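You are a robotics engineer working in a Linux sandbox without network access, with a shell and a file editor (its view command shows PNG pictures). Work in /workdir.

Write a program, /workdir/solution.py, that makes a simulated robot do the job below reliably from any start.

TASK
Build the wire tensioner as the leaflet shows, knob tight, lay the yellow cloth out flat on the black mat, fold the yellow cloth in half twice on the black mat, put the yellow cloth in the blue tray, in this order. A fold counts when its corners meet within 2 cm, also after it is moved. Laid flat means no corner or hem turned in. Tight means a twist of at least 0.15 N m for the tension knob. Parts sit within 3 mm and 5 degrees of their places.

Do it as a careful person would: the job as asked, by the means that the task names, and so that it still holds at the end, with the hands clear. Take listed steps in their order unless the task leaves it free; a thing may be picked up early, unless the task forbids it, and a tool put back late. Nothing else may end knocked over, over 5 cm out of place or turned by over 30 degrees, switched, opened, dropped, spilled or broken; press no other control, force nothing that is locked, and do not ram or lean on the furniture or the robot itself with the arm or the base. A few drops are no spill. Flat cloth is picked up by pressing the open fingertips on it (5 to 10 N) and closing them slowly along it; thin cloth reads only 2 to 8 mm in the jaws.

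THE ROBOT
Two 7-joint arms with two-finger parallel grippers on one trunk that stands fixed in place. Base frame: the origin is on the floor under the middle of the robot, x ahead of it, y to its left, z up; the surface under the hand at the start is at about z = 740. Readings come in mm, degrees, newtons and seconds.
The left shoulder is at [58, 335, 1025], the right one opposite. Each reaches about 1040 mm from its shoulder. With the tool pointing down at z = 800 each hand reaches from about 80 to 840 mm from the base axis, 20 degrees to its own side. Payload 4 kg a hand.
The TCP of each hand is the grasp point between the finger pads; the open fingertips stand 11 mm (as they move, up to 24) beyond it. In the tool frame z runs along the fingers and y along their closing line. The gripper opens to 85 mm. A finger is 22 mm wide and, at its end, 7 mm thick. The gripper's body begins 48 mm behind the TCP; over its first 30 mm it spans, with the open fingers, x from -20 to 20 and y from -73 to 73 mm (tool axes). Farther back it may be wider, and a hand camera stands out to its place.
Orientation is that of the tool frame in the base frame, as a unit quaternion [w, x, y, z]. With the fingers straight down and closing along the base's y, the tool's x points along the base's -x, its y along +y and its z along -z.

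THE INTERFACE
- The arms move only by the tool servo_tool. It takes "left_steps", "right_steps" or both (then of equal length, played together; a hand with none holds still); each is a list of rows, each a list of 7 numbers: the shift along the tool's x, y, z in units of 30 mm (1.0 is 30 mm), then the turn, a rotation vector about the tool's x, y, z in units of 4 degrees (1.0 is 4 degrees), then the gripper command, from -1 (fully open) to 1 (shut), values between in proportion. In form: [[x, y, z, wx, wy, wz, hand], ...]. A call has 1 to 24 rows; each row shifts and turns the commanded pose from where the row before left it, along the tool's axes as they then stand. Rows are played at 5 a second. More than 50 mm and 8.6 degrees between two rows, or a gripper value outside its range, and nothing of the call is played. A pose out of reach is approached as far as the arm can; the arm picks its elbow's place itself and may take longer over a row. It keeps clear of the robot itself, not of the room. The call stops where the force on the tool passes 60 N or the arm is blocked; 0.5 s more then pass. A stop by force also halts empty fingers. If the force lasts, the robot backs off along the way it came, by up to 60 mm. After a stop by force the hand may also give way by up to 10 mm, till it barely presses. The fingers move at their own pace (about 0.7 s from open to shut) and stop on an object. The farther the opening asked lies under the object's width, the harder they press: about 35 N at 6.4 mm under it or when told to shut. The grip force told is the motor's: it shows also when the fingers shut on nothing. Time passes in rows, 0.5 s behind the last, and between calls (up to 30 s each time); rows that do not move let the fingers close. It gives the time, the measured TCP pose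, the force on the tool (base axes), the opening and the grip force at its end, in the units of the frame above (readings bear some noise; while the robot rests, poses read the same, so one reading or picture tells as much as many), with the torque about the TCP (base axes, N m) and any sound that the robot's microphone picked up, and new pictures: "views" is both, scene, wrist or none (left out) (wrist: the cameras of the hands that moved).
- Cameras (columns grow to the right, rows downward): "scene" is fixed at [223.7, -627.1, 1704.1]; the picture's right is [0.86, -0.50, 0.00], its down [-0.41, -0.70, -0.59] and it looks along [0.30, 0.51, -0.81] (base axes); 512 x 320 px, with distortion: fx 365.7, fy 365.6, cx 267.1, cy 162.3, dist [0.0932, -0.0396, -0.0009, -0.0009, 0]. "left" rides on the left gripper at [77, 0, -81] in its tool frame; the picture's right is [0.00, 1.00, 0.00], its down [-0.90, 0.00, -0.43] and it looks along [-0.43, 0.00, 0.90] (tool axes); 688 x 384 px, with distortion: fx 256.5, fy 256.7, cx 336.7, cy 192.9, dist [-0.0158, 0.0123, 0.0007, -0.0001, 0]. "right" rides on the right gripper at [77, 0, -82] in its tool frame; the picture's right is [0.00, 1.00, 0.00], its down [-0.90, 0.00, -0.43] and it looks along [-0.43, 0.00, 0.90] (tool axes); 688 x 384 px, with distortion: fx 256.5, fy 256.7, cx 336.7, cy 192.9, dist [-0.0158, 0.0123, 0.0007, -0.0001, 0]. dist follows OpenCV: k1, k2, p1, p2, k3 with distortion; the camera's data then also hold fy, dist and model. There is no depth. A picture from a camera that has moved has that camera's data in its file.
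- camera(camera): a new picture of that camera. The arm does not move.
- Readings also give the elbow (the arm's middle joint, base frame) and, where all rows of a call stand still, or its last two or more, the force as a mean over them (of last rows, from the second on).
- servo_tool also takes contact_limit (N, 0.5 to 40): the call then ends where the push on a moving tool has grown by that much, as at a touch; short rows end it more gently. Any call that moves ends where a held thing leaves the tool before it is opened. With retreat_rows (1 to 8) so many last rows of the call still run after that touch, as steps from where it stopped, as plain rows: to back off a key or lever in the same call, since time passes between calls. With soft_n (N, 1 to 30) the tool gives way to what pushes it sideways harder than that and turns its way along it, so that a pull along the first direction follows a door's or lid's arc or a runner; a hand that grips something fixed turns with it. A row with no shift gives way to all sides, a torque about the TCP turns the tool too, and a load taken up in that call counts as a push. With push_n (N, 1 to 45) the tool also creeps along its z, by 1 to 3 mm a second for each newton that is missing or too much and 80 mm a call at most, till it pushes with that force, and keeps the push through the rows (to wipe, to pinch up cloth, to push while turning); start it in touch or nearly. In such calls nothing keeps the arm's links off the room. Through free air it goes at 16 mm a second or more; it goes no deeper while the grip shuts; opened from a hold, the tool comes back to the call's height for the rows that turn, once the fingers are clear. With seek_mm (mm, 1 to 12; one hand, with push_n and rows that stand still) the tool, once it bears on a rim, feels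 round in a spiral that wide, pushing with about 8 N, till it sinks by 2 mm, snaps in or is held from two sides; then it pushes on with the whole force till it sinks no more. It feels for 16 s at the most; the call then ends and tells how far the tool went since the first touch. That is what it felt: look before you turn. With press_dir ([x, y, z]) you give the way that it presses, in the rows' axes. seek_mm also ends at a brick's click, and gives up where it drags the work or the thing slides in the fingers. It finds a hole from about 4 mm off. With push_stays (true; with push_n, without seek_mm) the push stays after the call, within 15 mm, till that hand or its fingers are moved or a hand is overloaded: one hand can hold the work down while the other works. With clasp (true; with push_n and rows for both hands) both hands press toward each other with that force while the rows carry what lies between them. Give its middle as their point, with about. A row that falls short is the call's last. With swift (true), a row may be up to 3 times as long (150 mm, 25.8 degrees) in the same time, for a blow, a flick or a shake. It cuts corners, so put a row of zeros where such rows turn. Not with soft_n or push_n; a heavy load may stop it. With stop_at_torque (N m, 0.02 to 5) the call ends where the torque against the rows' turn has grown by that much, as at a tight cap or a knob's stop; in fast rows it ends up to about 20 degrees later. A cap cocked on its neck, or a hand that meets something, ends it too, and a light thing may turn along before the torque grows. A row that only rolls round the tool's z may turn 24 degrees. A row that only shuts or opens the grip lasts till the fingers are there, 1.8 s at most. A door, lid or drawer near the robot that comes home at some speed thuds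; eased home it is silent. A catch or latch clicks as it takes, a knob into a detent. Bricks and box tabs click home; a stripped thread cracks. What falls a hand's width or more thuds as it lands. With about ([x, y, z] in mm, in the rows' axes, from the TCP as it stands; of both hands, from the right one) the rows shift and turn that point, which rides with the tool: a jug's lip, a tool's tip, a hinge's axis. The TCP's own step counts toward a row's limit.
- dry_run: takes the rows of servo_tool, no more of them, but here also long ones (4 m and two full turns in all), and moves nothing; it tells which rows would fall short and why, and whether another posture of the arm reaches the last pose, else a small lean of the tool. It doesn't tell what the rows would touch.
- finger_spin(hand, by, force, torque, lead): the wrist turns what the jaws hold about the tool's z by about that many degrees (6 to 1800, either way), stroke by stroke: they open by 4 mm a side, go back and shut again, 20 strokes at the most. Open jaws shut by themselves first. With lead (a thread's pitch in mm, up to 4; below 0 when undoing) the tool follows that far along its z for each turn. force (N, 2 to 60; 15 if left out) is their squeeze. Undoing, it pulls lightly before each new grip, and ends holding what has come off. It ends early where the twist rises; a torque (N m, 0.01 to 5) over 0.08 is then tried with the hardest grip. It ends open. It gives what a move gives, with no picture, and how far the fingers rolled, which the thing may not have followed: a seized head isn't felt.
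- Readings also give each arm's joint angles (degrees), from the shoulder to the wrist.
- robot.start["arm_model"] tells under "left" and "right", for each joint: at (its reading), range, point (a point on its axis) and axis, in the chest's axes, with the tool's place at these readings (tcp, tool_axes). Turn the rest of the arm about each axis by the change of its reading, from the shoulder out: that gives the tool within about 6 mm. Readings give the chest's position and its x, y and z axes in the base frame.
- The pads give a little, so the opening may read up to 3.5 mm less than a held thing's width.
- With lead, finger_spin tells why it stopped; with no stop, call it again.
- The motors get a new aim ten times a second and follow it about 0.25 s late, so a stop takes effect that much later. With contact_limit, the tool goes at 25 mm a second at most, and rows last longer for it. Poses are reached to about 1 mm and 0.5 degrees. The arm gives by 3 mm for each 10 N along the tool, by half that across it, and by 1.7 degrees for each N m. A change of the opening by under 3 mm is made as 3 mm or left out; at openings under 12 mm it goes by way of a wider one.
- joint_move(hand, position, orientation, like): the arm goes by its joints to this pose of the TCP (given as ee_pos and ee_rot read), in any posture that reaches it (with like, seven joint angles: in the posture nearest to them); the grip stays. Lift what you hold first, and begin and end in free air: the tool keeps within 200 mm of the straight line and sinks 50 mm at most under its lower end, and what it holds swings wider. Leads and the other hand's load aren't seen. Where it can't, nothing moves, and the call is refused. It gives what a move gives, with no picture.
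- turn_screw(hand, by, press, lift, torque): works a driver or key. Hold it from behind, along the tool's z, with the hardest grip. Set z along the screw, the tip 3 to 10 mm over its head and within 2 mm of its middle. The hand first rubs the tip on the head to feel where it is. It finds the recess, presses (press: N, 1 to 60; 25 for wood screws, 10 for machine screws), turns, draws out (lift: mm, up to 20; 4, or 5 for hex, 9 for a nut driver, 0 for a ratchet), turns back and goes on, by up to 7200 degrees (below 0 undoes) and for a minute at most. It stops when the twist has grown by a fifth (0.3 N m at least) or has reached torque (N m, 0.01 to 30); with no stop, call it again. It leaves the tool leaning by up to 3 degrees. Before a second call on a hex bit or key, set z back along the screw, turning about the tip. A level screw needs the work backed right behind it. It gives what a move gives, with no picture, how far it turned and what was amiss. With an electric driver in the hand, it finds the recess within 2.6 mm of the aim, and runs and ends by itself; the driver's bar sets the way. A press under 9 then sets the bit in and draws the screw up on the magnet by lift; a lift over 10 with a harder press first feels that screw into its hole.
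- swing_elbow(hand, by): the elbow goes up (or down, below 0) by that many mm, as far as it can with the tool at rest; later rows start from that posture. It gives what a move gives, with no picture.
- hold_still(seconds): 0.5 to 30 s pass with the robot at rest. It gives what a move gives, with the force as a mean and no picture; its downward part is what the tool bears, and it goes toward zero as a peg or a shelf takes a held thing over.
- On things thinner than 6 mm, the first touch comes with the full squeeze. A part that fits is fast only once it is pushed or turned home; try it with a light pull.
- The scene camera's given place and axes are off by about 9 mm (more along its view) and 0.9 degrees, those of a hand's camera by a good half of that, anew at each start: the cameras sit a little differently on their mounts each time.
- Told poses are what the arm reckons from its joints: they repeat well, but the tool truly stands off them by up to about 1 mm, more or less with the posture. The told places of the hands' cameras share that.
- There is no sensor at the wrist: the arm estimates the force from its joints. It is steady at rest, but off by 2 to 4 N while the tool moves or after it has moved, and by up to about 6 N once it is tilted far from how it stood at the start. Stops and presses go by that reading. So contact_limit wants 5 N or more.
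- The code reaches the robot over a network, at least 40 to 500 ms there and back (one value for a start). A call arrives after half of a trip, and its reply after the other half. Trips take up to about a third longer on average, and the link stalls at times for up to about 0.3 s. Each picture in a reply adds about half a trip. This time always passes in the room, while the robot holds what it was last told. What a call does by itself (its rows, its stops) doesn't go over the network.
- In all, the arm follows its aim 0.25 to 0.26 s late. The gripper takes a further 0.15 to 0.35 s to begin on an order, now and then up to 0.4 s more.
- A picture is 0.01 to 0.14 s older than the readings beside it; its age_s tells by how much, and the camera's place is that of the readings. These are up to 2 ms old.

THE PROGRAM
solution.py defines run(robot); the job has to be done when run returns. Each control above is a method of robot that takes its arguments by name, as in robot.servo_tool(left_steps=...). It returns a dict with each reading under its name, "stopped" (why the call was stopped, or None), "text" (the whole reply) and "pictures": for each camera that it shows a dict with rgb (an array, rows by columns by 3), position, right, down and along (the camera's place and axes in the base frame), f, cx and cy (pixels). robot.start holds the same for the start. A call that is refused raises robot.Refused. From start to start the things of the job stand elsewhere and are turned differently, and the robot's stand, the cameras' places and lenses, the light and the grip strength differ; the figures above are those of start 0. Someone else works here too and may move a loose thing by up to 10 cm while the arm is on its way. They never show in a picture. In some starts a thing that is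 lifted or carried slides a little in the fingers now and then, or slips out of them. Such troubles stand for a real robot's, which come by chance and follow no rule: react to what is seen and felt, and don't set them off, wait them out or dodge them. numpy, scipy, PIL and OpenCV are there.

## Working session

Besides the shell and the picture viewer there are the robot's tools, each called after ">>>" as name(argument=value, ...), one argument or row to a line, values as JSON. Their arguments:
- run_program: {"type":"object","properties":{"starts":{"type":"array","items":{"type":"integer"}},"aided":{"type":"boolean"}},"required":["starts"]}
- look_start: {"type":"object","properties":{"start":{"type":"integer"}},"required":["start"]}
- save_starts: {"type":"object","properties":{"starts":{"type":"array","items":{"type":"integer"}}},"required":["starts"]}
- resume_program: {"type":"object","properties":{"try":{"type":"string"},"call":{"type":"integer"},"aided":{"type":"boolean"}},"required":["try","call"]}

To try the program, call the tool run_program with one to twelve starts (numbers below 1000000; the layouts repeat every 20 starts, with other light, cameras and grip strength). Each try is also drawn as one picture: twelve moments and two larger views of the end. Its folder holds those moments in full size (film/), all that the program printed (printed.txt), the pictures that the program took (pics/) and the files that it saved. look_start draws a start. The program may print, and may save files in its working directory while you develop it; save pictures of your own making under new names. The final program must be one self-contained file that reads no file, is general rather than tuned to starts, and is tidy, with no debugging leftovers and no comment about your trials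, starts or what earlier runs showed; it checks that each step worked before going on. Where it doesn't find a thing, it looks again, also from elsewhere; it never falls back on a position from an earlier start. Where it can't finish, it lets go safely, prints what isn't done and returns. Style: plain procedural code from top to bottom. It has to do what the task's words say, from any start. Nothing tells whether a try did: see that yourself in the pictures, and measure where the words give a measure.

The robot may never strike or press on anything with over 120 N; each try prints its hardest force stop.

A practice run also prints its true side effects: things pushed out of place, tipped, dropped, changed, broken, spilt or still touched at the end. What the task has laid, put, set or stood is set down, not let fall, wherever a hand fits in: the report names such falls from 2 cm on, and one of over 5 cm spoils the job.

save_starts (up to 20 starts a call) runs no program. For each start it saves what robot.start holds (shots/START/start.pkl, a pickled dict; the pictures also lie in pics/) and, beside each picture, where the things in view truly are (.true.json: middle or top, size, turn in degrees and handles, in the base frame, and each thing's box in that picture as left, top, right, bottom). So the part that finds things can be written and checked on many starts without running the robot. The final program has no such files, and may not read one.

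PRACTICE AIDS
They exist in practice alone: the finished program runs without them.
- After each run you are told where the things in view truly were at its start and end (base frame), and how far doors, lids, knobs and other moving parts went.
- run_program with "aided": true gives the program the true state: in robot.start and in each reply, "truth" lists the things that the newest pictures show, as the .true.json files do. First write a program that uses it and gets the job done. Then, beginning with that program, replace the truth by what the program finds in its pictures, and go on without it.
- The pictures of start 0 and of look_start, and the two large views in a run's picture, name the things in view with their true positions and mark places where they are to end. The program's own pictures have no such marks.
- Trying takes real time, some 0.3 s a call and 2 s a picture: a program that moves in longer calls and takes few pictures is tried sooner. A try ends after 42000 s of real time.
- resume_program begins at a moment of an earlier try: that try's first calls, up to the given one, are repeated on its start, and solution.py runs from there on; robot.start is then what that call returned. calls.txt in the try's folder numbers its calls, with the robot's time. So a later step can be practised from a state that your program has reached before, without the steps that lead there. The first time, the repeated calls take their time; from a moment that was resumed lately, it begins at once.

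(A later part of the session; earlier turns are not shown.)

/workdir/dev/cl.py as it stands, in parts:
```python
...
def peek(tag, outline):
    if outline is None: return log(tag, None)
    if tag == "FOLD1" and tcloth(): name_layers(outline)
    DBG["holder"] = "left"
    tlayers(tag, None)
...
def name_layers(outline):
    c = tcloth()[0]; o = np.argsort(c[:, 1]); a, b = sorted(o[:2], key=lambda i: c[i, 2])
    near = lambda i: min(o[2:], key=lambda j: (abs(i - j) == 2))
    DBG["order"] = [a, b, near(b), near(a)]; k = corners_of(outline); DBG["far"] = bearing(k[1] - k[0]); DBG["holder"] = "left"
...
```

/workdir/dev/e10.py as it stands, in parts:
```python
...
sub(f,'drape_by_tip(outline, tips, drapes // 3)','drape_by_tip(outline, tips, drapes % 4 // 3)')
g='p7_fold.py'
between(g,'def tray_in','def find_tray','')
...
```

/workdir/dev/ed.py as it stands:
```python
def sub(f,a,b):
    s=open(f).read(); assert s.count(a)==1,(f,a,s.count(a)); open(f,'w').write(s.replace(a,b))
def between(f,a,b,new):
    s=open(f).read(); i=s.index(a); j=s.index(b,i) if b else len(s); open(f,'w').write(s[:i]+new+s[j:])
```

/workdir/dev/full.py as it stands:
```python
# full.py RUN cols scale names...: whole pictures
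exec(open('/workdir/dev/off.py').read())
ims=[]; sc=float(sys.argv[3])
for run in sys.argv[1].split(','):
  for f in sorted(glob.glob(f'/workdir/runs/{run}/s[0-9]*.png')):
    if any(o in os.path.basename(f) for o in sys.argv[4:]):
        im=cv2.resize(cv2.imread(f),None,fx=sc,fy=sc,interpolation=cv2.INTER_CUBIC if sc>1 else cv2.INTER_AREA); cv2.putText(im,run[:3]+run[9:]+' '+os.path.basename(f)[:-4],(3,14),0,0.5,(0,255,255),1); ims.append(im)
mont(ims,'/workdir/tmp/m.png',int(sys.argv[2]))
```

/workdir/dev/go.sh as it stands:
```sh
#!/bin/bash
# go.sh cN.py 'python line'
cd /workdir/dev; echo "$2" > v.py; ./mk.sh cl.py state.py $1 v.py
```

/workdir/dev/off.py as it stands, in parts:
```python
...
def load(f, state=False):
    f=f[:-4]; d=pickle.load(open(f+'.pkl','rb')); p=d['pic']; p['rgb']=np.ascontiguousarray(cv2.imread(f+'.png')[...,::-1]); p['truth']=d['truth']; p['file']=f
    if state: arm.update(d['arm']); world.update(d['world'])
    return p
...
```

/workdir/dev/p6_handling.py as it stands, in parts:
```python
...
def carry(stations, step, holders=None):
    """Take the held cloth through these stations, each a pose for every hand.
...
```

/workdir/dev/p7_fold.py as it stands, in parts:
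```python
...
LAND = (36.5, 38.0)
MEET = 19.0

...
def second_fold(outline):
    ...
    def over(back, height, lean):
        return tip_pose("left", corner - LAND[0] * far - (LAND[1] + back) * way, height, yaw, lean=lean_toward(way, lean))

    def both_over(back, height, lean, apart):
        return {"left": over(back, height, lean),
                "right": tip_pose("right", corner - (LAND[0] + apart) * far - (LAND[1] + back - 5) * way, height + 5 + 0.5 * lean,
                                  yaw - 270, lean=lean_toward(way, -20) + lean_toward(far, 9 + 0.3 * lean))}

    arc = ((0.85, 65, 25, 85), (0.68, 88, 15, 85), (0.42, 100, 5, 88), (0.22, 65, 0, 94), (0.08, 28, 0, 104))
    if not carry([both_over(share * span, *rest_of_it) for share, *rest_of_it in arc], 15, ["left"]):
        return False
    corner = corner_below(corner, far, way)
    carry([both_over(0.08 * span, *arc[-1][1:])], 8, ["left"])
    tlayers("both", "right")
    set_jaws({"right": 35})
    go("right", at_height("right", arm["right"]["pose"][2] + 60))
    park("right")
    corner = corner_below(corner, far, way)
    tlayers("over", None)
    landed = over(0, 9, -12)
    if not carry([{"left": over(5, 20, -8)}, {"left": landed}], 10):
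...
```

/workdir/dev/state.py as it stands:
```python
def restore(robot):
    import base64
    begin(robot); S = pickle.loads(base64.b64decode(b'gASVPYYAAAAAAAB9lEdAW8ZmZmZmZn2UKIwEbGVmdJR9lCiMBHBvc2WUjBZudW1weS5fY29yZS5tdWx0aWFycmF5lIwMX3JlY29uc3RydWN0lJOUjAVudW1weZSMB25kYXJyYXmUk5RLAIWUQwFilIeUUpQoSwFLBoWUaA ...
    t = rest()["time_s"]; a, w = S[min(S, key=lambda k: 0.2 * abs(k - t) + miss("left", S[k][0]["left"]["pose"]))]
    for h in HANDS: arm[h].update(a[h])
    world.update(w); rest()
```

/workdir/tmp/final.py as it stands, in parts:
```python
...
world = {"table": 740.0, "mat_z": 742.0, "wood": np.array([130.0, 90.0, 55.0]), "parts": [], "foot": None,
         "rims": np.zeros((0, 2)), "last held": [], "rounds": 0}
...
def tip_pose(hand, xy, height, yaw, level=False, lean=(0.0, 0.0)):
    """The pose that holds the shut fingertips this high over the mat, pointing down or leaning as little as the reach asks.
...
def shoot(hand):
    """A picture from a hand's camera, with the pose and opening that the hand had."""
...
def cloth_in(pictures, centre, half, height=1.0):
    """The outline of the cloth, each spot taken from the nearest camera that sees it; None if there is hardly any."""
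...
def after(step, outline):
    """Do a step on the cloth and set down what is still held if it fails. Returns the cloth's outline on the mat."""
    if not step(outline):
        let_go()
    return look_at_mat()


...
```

View /workdir/tmp/m.png

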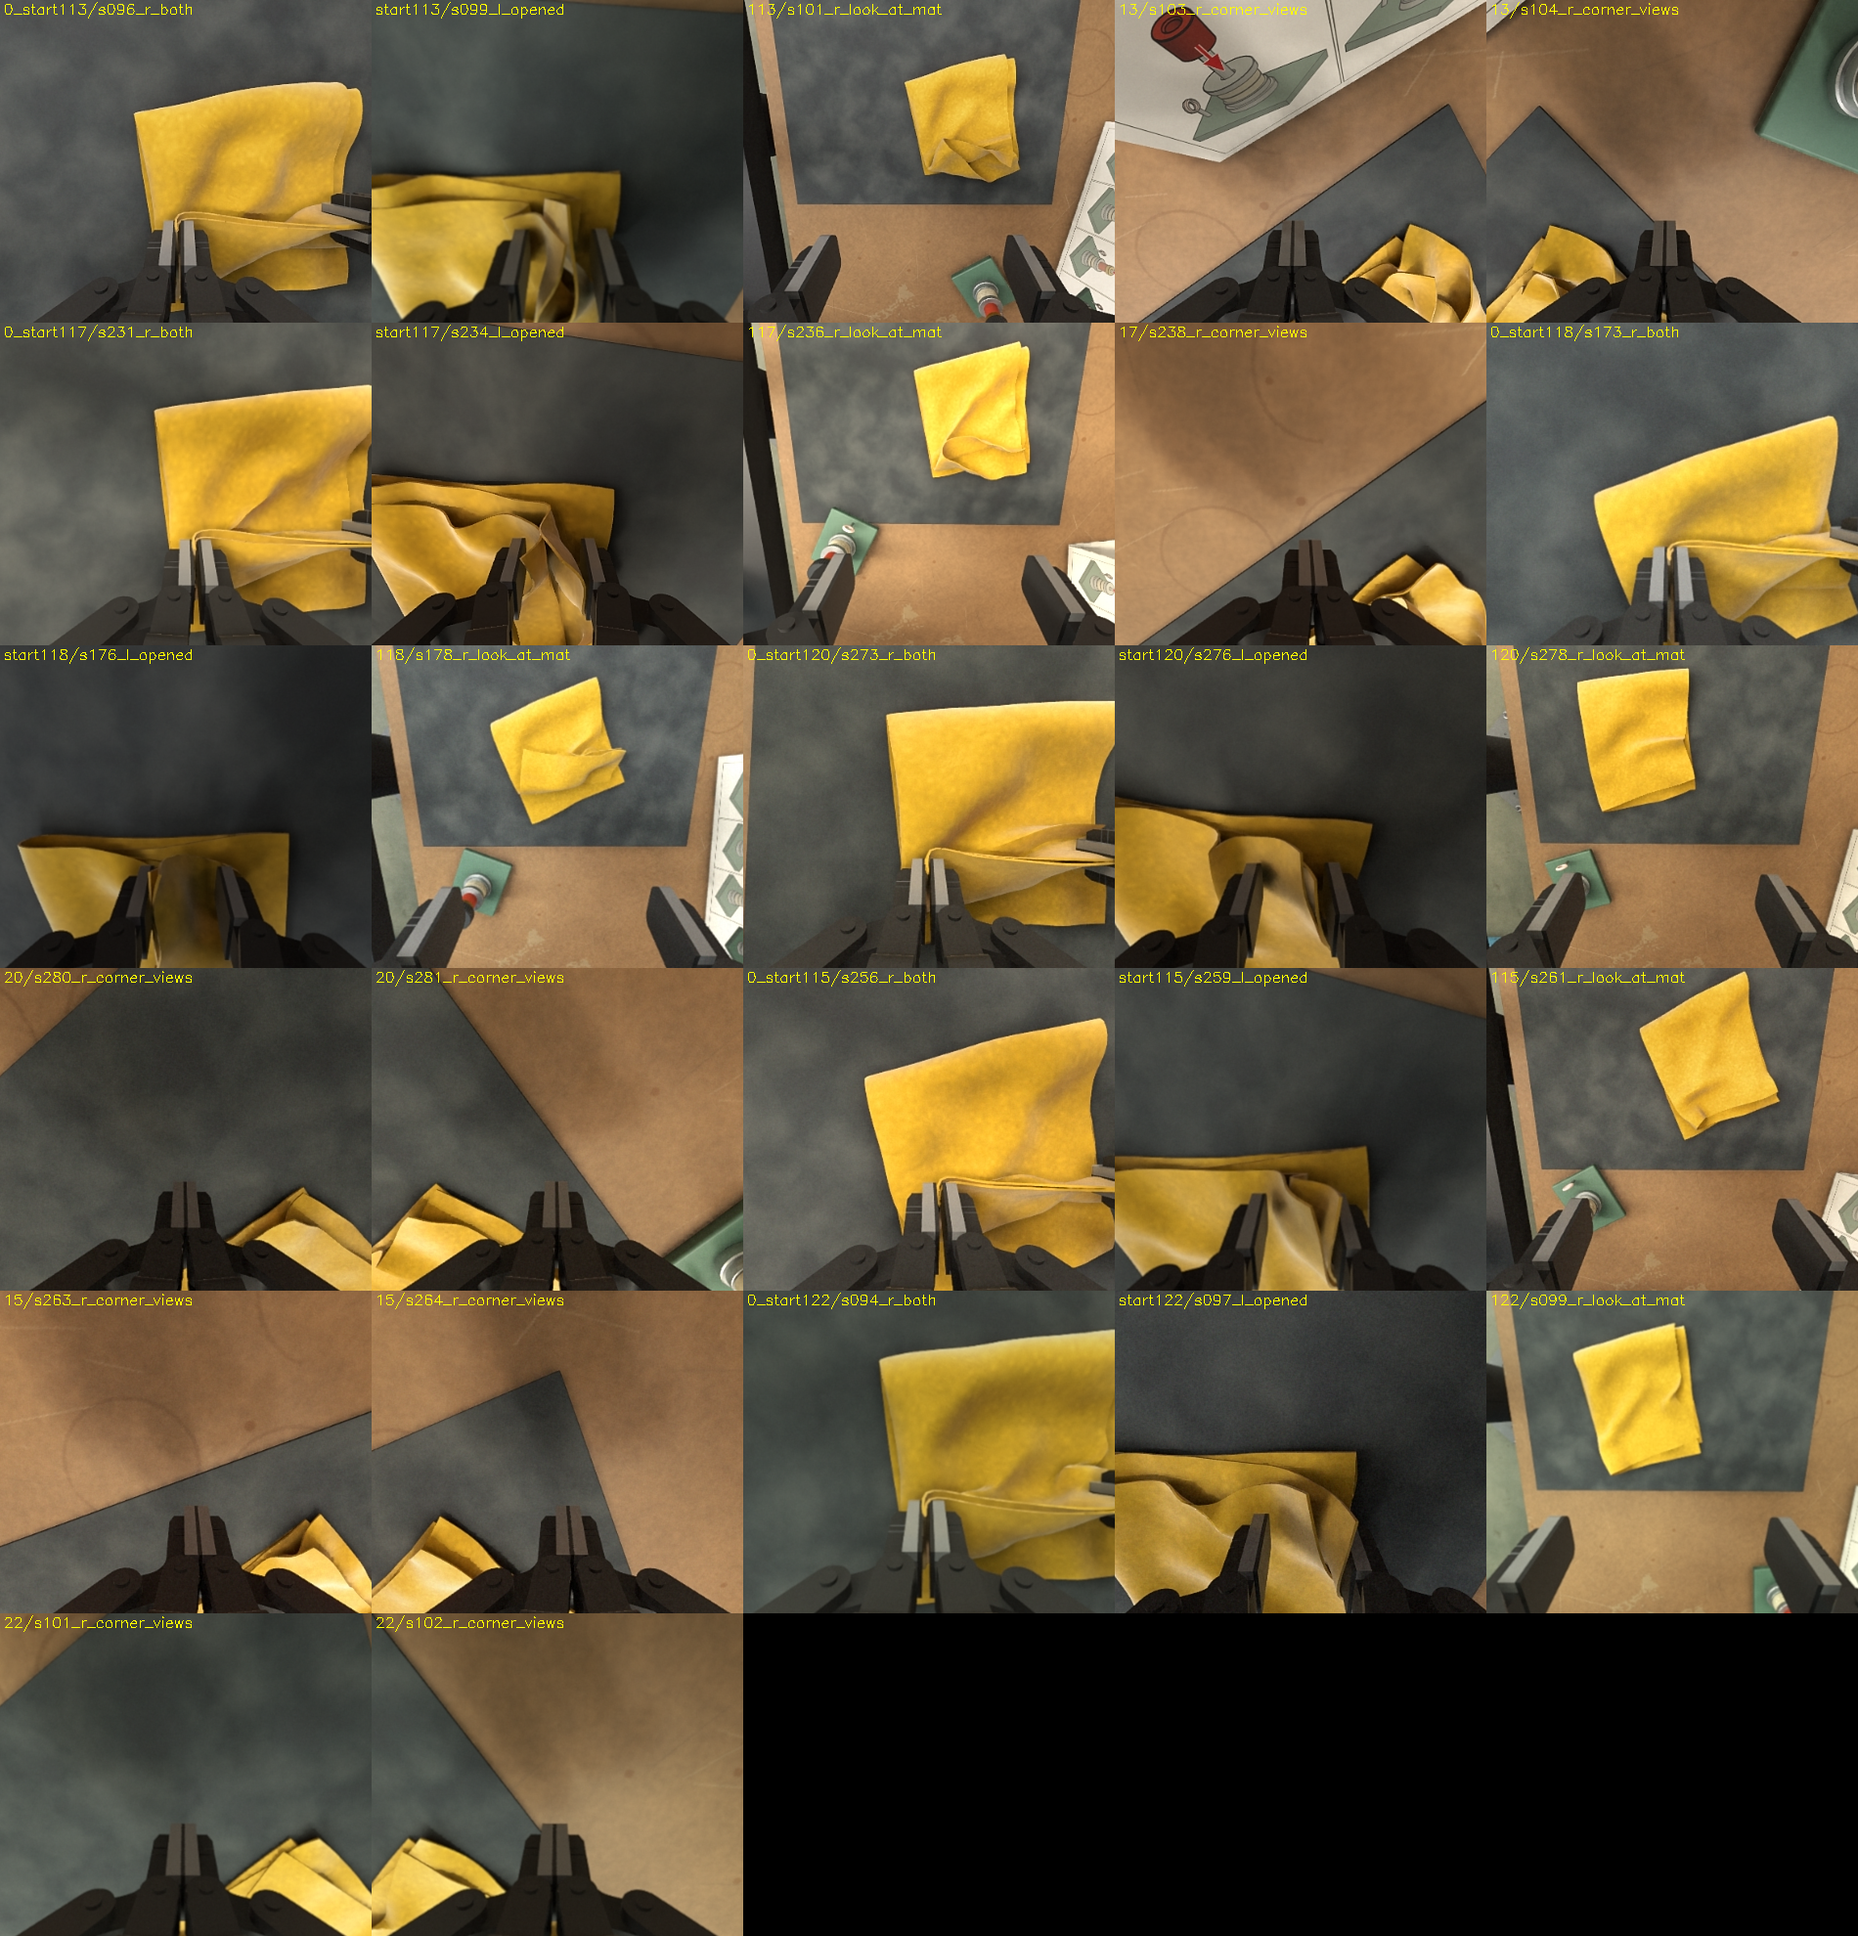

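```bash
cd /workdir/dev; cat st.py; ls ../runs/110_start113/s0[89]*.png | xargs -n1 basename | tr '\n' ' '; python3 st.py 110_start113 s094; grep -n "def restore" -A12 state.py | cut -c1-150
```

```text
# st.py RUN sNNN [RUN sNNN ...]: states for resume_program, chosen by the robot's time
import sys,glob,pickle,base64
S={}
for run,s in zip(sys.argv[1::2],sys.argv[2::2]):
    f=glob.glob(f'/workdir/runs/{run}/{s}*.pkl')[0]; d=pickle.load(open(f,'rb'))
    S[d['time']]=(d['arm'],d['world'])
    L=[l.split() for l in open(f'/workdir/runs/{run}/calls.txt') if l[0].isdigit()]
    print(run,d['time'],[l[:3] for l in L if abs(float(l[1])-d['time'])<0.7])
open('/workdir/dev/state.py','w').write('''
def restore(robot):
    import base64
    begin(robot); S = pickle.loads(base64.b64decode(%r))
    t = rest()["time_s"]; a, w = S[min(S, key=lambda k: 0.2 * abs(k - t) + miss("left", S[k][0]["left"]["pose"]))]
    for h in HANDS: arm[h].update(a[h])
    world.update(w); rest()
'''%base64.b64encode(pickle.dumps(S)))
s080_r_ears_of.png s081_l_ears_of.png s082_r_ears_of.png s083_l_look_at_mat.png s084_r_look_at_mat.png s085_l_look_at_mat.png s086_r_look_at_mat.png s087_r_corner_views.png s088_r_corner_views.png s089_r_corner_views.png s090_r_edge.png s091_l_free_corner.png s092_l_under.png s093_l_slid.png s094_l_shut.png s095_l_corner_below.png s096_r_both.png s097_l_corner_below.png s098_l_corner_below.png s099_l_opened.png 110_start113 688.4 [['387', '688.4', 's'], ['388', '688.5', 's']]
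2:def restore(robot):
3-    import base64
4-    begin(robot); S = pickle.loads(base64.b64decode(b'gASVgYEAAAAAAAB9lEdAhYMzMzMzM32UKIwEbGVmdJR9lCiMBHBvc2WUjBZudW1weS5fY29yZS5tdWx0aWFycmF5lIwMX3
5-    t = rest()["time_s"]; a, w = S[min(S, key=lambda k: 0.2 * abs(k - t) + miss("left", S[k][0]["left"]["pose"]))]
6-    for h in HANDS: arm[h].update(a[h])
7-    world.update(w); rest()
```

```bash
cd /workdir/dev; python3 - <<'E'
from ed import *
sub('p7_fold.py','''    def both_over(back, height, lean, apart):
        return {"left": over(back, height, lean),
                "right": tip_pose("right", corner - (LAND[0] + apart) * far - (LAND[1] + back - 5) * way, height + 5 + 0.5 * lean,''','''    def both_over(back, height, lean, apart, lead):
        return {"left": over(back, height, lean),
                "right": tip_pose("right", corner - (LAND[0] + apart) * far - (LAND[1] + back - lead) * way, height + 5 + 0.5 * lean,''')
sub('p7_fold.py','''    arc = ((0.85, 65, 25, 85), (0.68, 88, 15, 85), (0.42, 100, 5, 88), (0.22, 65, 0, 94), (0.08, 28, 0, 104))
    if not carry([both_over(share * span, *rest_of_it) for share, *rest_of_it in arc], 15, ["left"]):''','''    if not carry([both_over(share * span, *others) for share, *others in ARC], 15, ["left"]):''')
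sub('p7_fold.py','carry([both_over(0.08 * span, *arc[-1][1:])], 8, ["left"])','carry([both_over(ARC[-1][0] * span, *ARC[-1][1:])], 8, ["left"])')
sub('p7_fold.py','MEET = 19.0','ARC = ((0.85, 65, 25, 85, 5), (0.68, 88, 15, 85, 5), (0.42, 100, 5, 88, 8), (0.22, 65, 0, 92, 22), (0.08, 28, 0, 99, 32))\nMEET = 18.7')
E
python3 - <<'E'
exec(open('/workdir/dev/off.py').read())
d='/workdir/runs/110_start113/'
o=cloth_in([load(d+'s085_l_look_at_mat.png',True),load(d+'s086_r_look_at_mat.png',True)],world['mat']['middle'],330) if load(d+'s085_l_look_at_mat.png',True) else 0
open('/workdir/dev/c50.py','w').write('''OUT = np.array(%r)
def take_corner(a, b): return True
def run(robot):
    restore(robot)
    shoot("left"); name_layers(OUT)
    outline = after(second_fold, OUT); peek("FOLD2", outline)
'''%o[::2].round(1).tolist())
E
./go.sh c50.py 'V=0'
```

```text
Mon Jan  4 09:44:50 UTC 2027
```

>>> resume_program(
  try="110_start113",
  call=388,
  aided=true,
)

```text
start 113: the program ran to its end; ended at 717 s after 20 calls; force stops 0; side effects: none; picture: runs/113_start113/film.png
truly, at the start (base frame, mm): tensioner foot middle [551.0, -277.0, 791.0], turned 122.0 degrees; pressure disc middle [424.0, -169.0, 744.0], turned 81.0 degrees; felt pad middle [355.0, -140.0, 745.0], turned -130.0 degrees; felt pad middle [510.0, -389.0, 745.0], turned 39.0 degrees; pressure disc middle [271.0, -157.0, 744.0], turned 4.0 degrees; buffer sleeve middle [372.0, -198.0, 751.0], turned 7.0 degrees; thrust collar middle [437.0, -300.0, 744.0], turned -31.0 degrees; tension knob middle [420.0, -361.0, 748.0], turned -113.0 degrees; yellow cloth middle [720.0, 406.0, 760.0], its own corners [[746.0, 483.0, 781.0], [632.0, 470.0, 745.0], [669.0, 321.0, 776.0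], [785.0, 338.0, 745.0]], 24% lying open; black mat top [445.0, 100.0, 742.0], turned -90.0 degrees; tray top [371.0, 449.0, 744.0], turned -98.0 degrees; blue tray middle [371.0, 449.0, 752.0], turned -98.0 degrees
truly, at the end (base frame, mm): tensioner foot middle [551.0, -275.0, 791.0], turned 121.0 degrees; pressure disc middle [551.0, -275.0, 794.0], turned 43.0 degrees; felt pad middle [551.0, -275.0, 775.0], turned -132.0 degrees; felt pad middle [551.0, -275.0, 785.0], turned 42.0 degrees; pressure disc middle [551.0, -275.0, 766.0], turned 7.0 degrees; buffer sleeve middle [551.0, -275.0, 809.0], turned 10.0 degrees; thrust collar middle [551.0, -275.0, 824.0], turned -29.0 degrees; tension knob middle [551.0, -275.0, 837.0], turned -157.0 degrees; yellow cloth middle [506.0, -2.0, 749.0], its own corners [[596.0, -46.0, 743.0], [596.0, -47.0, 745.0], [576.0, 2.0, 768.0], [549.0, 16.0, 774.0]], 24% lying open; black mat top [445.0, 100.0, 742.0], turned -90.0 degrees; tray top [370.0, 449.0, 744.0], turned -98.0 degrees; blue tray middle [370.0, 449.0, 752.0], turned -98.0 degrees; white tub middle [719.0, 406.0, 760.0], turned -77.0 degrees; tensioner leaflet middle [780.0, -209.0, 873.0], turned -99.0 degrees
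```

```bash
cd /workdir/dev; cut -c1-200 ../runs/113_start113/log.txt; python3 full.py 113_start113 3 0.9 both opened look_at corner_below
```

```text
[698|1117|s2] below [598.3 -67.7] [597.3 -43.7]
[700|1125|s3] both [596, -44, 743] [[0, 0, 3], [-10, -62, 55], [-13, -63, 53]] tip [[25, 0, 27], [22, -1, 25]] max 83 open 0.24 top 803.0 gap [2.8, 2.3]
[706|1149|s4] below [597.3 -43.7] [597.3 -43.7]
[706|1149|s4] over [596, -44, 743] [[0, 0, 3], [-9, -61, 55], [-12, -63, 53]] tip [[25, 1, 28], [22, 0, 26]] max 83 open 0.24 top 803.0 gap [2.8, 35.2]
[708|1156|s5] below [597.3 -43.7] [598.3 -42.7]
[708|1156|s5] lean [597, -43, 743] [[0, 0, 3], [-12, -31, 37], [-14, -33, 36]] tip [[25, 7, 26], [22, 4, 25]] max 51 open 0.24 top 789.0 gap [2.8, 35.2]
[709|1161|s6] opened [596, -46, 743] [[-1, 1, 2], [-13, -34, 35], [-21, -30, 46]] tip [[22, -8, 23], [14, -4, 34]] max 58 open 0.24 top 791.0 gap [29.9, 35.2]
[716|1170|s8] FOLD2 [596, -46, 743] [[0, 1, 2], [-14, -50, 25], [-40, -67, 31]] tip [[97, 279, -234], [72, 262, -228]] max 84 open 0.24 top 776.0 gap [85.1, 85.1]
```

View /workdir/tmp/m.png

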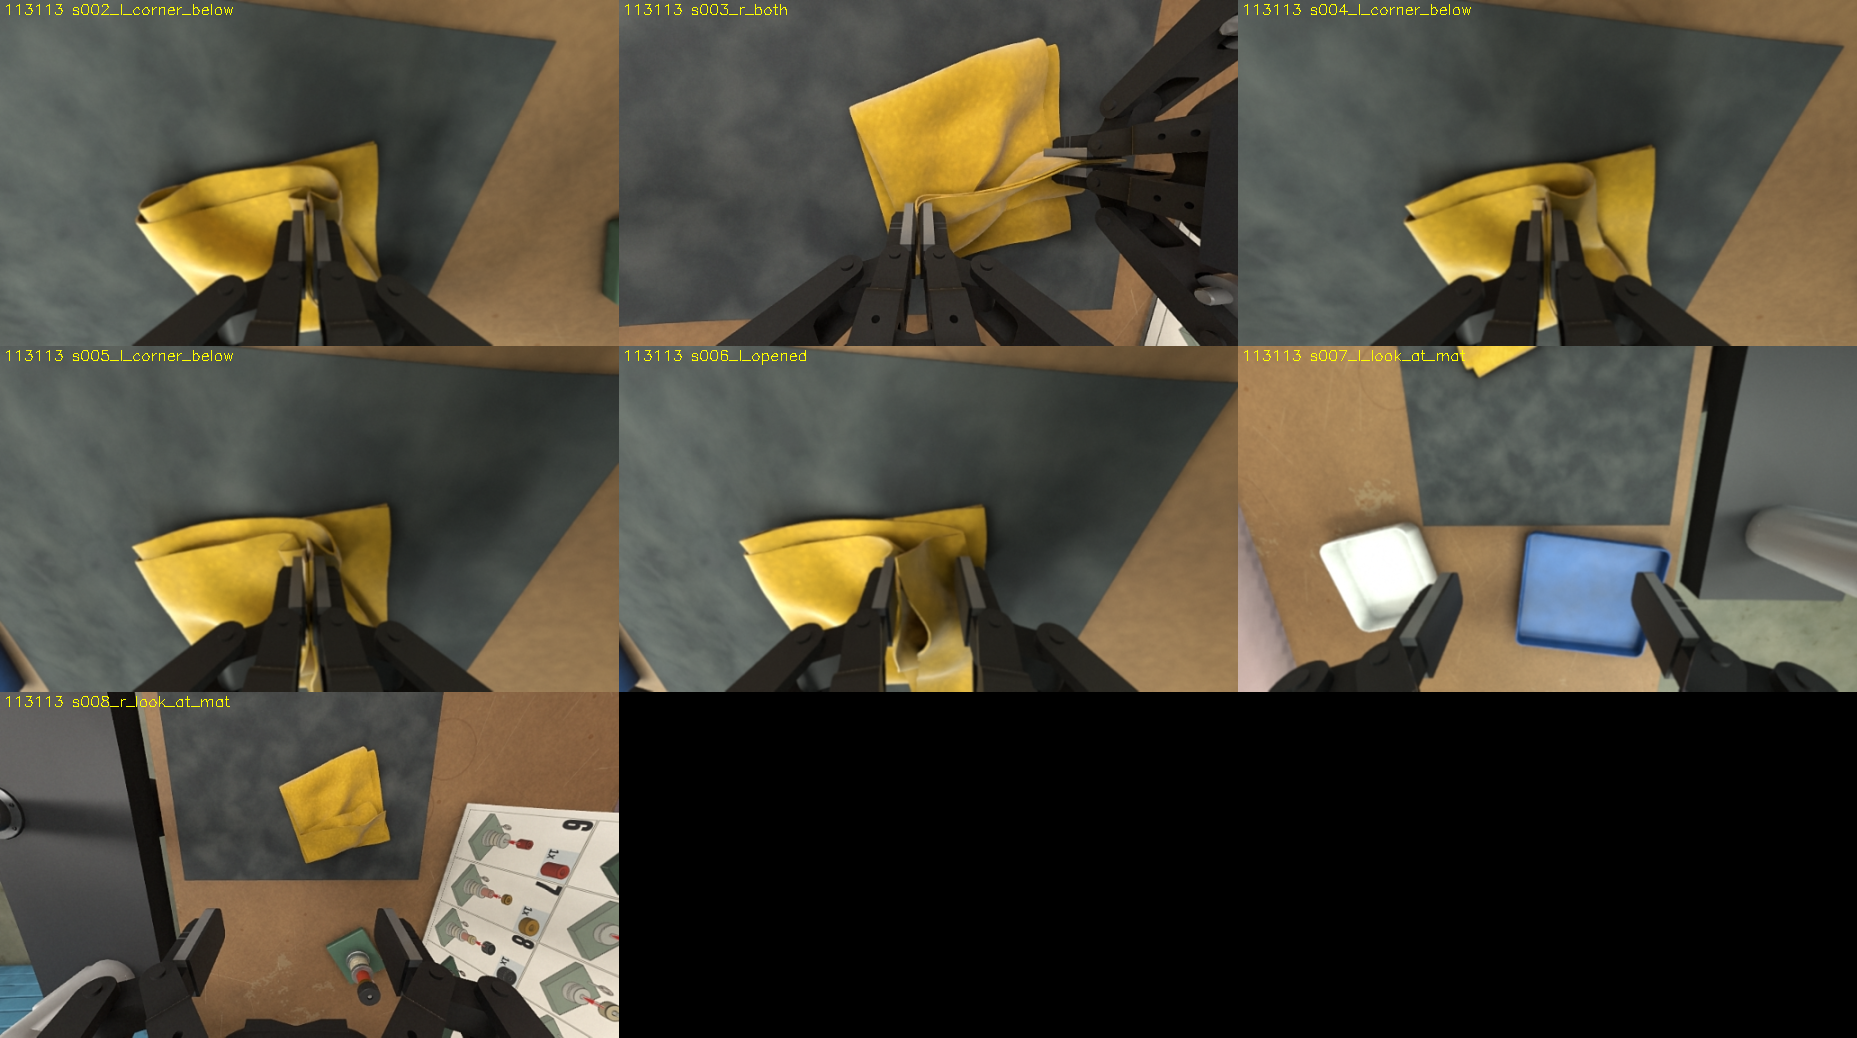

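```bash
cd /workdir/dev; sed -i 's/lean=lean_toward(way, -20) + lean_toward(far, 9 + 0.3 \* lean))}/lean=lean_toward(way, RL + 0.4 * lean) + lean_toward(far, 9 + 0.3 * lean))}/; s/^MEET = 18.7/MEET = 18.7\nRL = -30/' p7_fold.py; ./go.sh c50.py 'ARC = ((0.85, 65, 25, 85, 5), (0.68, 88, 15, 85, 5), (0.42, 105, 5, 88, 5), (0.22, 92, 0, 92, 8), (0.08, 60, 0, 100, 12))'
```

```text
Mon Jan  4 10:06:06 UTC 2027
```

>>> resume_program(
  try="110_start113",
  call=388,
  aided=true,
)

```text
start 113: the program ran to its end; ended at 717 s after 20 calls; force stops 0; side effects: none; picture: runs/114_start113/film.png
truly, at the start (base frame, mm): tensioner foot middle [551.0, -277.0, 791.0], turned 122.0 degrees; pressure disc middle [424.0, -169.0, 744.0], turned 81.0 degrees; felt pad middle [355.0, -140.0, 745.0], turned -130.0 degrees; felt pad middle [510.0, -389.0, 745.0], turned 39.0 degrees; pressure disc middle [271.0, -157.0, 744.0], turned 4.0 degrees; buffer sleeve middle [372.0, -198.0, 751.0], turned 7.0 degrees; thrust collar middle [437.0, -300.0, 744.0], turned -31.0 degrees; tension knob middle [420.0, -361.0, 748.0], turned -113.0 degrees; yellow cloth middle [720.0, 406.0, 760.0], its own corners [[746.0, 483.0, 781.0], [632.0, 470.0, 745.0], [669.0, 321.0, 776.0], [785.0, 338.0, 745.0]], 24% lying open; black mat top [445.0, 100.0, 742.0], turned -90.0 degrees; tray top [371.0, 449.0, 744.0], turned -98.0 degrees; blue tray middle [371.0, 449.0, 752.0], turned -98.0 degrees
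truly, at the end (base frame, mm): tensioner foot middle [551.0, -275.0, 791.0], turned 121.0 degrees; pressure disc middle [551.0, -275.0, 794.0], turned 43.0 degrees; felt pad middle [551.0, -275.0, 775.0], turned -132.0 degrees; felt pad middle [551.0, -275.0, 785.0], turned 42.0 degrees; pressure disc middle [551.0, -275.0, 766.0], turned 7.0 degrees; buffer sleeve middle [551.0, -275.0, 809.0], turned 10.0 degrees; thrust collar middle [551.0, -275.0, 824.0], turned -29.0 degrees; tension knob middle [551.0, -275.0, 837.0], turned -157.0 degrees; yellow cloth middle [509.0, 8.0, 751.0], its own corners [[593.0, -44.0, 743.0], [593.0, -44.0, 745.0], [586.0, -56.0, 765.0], [571.0, -42.0, 754.0]], 23% lying open; black mat top [445.0, 100.0, 742.0], turned -90.0 degrees; tray top [370.0, 449.0, 744.0], turned -98.0 degrees; blue tray middle [370.0, 449.0, 752.0], turned -98.0 degrees; white tub middle [719.0, 406.0, 760.0], turned -77.0 degrees; tensioner leaflet middle [780.0, -209.0, 873.0], turned -99.0 degrees
```

```bash
cd /workdir/dev; cut -c1-200 ../runs/114_start113/log.txt; python3 full.py 114_start113 3 0.8 both opened r_look_at corner_below
```

```text
[698|37|s2] below [598.3 -67.7] [593.3 -44.7]
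[699|44|s3] both [592, -45, 743] [[0, 1, 2], [-11, -62, 87], [-13, -63, 84]] tip [[25, 0, 28], [23, -1, 25]] max 107 open 0.22 top 836.0 gap [2.8, 2.3]
[705|66|s4] below [593.3 -44.7] [593.3 -44.7]
[705|66|s4] over [592, -45, 743] [[0, 1, 2], [-11, -62, 87], [-13, -63, 84]] tip [[25, 0, 28], [23, -1, 25]] max 107 open 0.22 top 836.0 gap [2.8, 35.2]
[708|74|s5] below [593.3 -44.7] [593.3 -44.7]
[708|74|s5] lean [592, -45, 743] [[0, 0, 3], [-11, -29, 40], [-12, -32, 39]] tip [[25, 6, 26], [23, 4, 25]] max 52 open 0.22 top 794.0 gap [3.2, 35.2]
[709|80|s6] opened [593, -44, 743] [[0, 0, 2], [-8, 1, 32], [-21, -9, 16]] tip [[28, 24, 20], [15, 14, 4]] max 33 open 0.22 top 792.0 gap [29.9, 35.2]
[716|89|s8] FOLD2 [593, -44, 743] [[0, 0, 2], [-8, 11, 22], [-22, -5, 11]] tip [[100, 338, -238], [87, 322, -249]] max 26 open 0.23 top 786.0 gap [85.1, 85.1]
```

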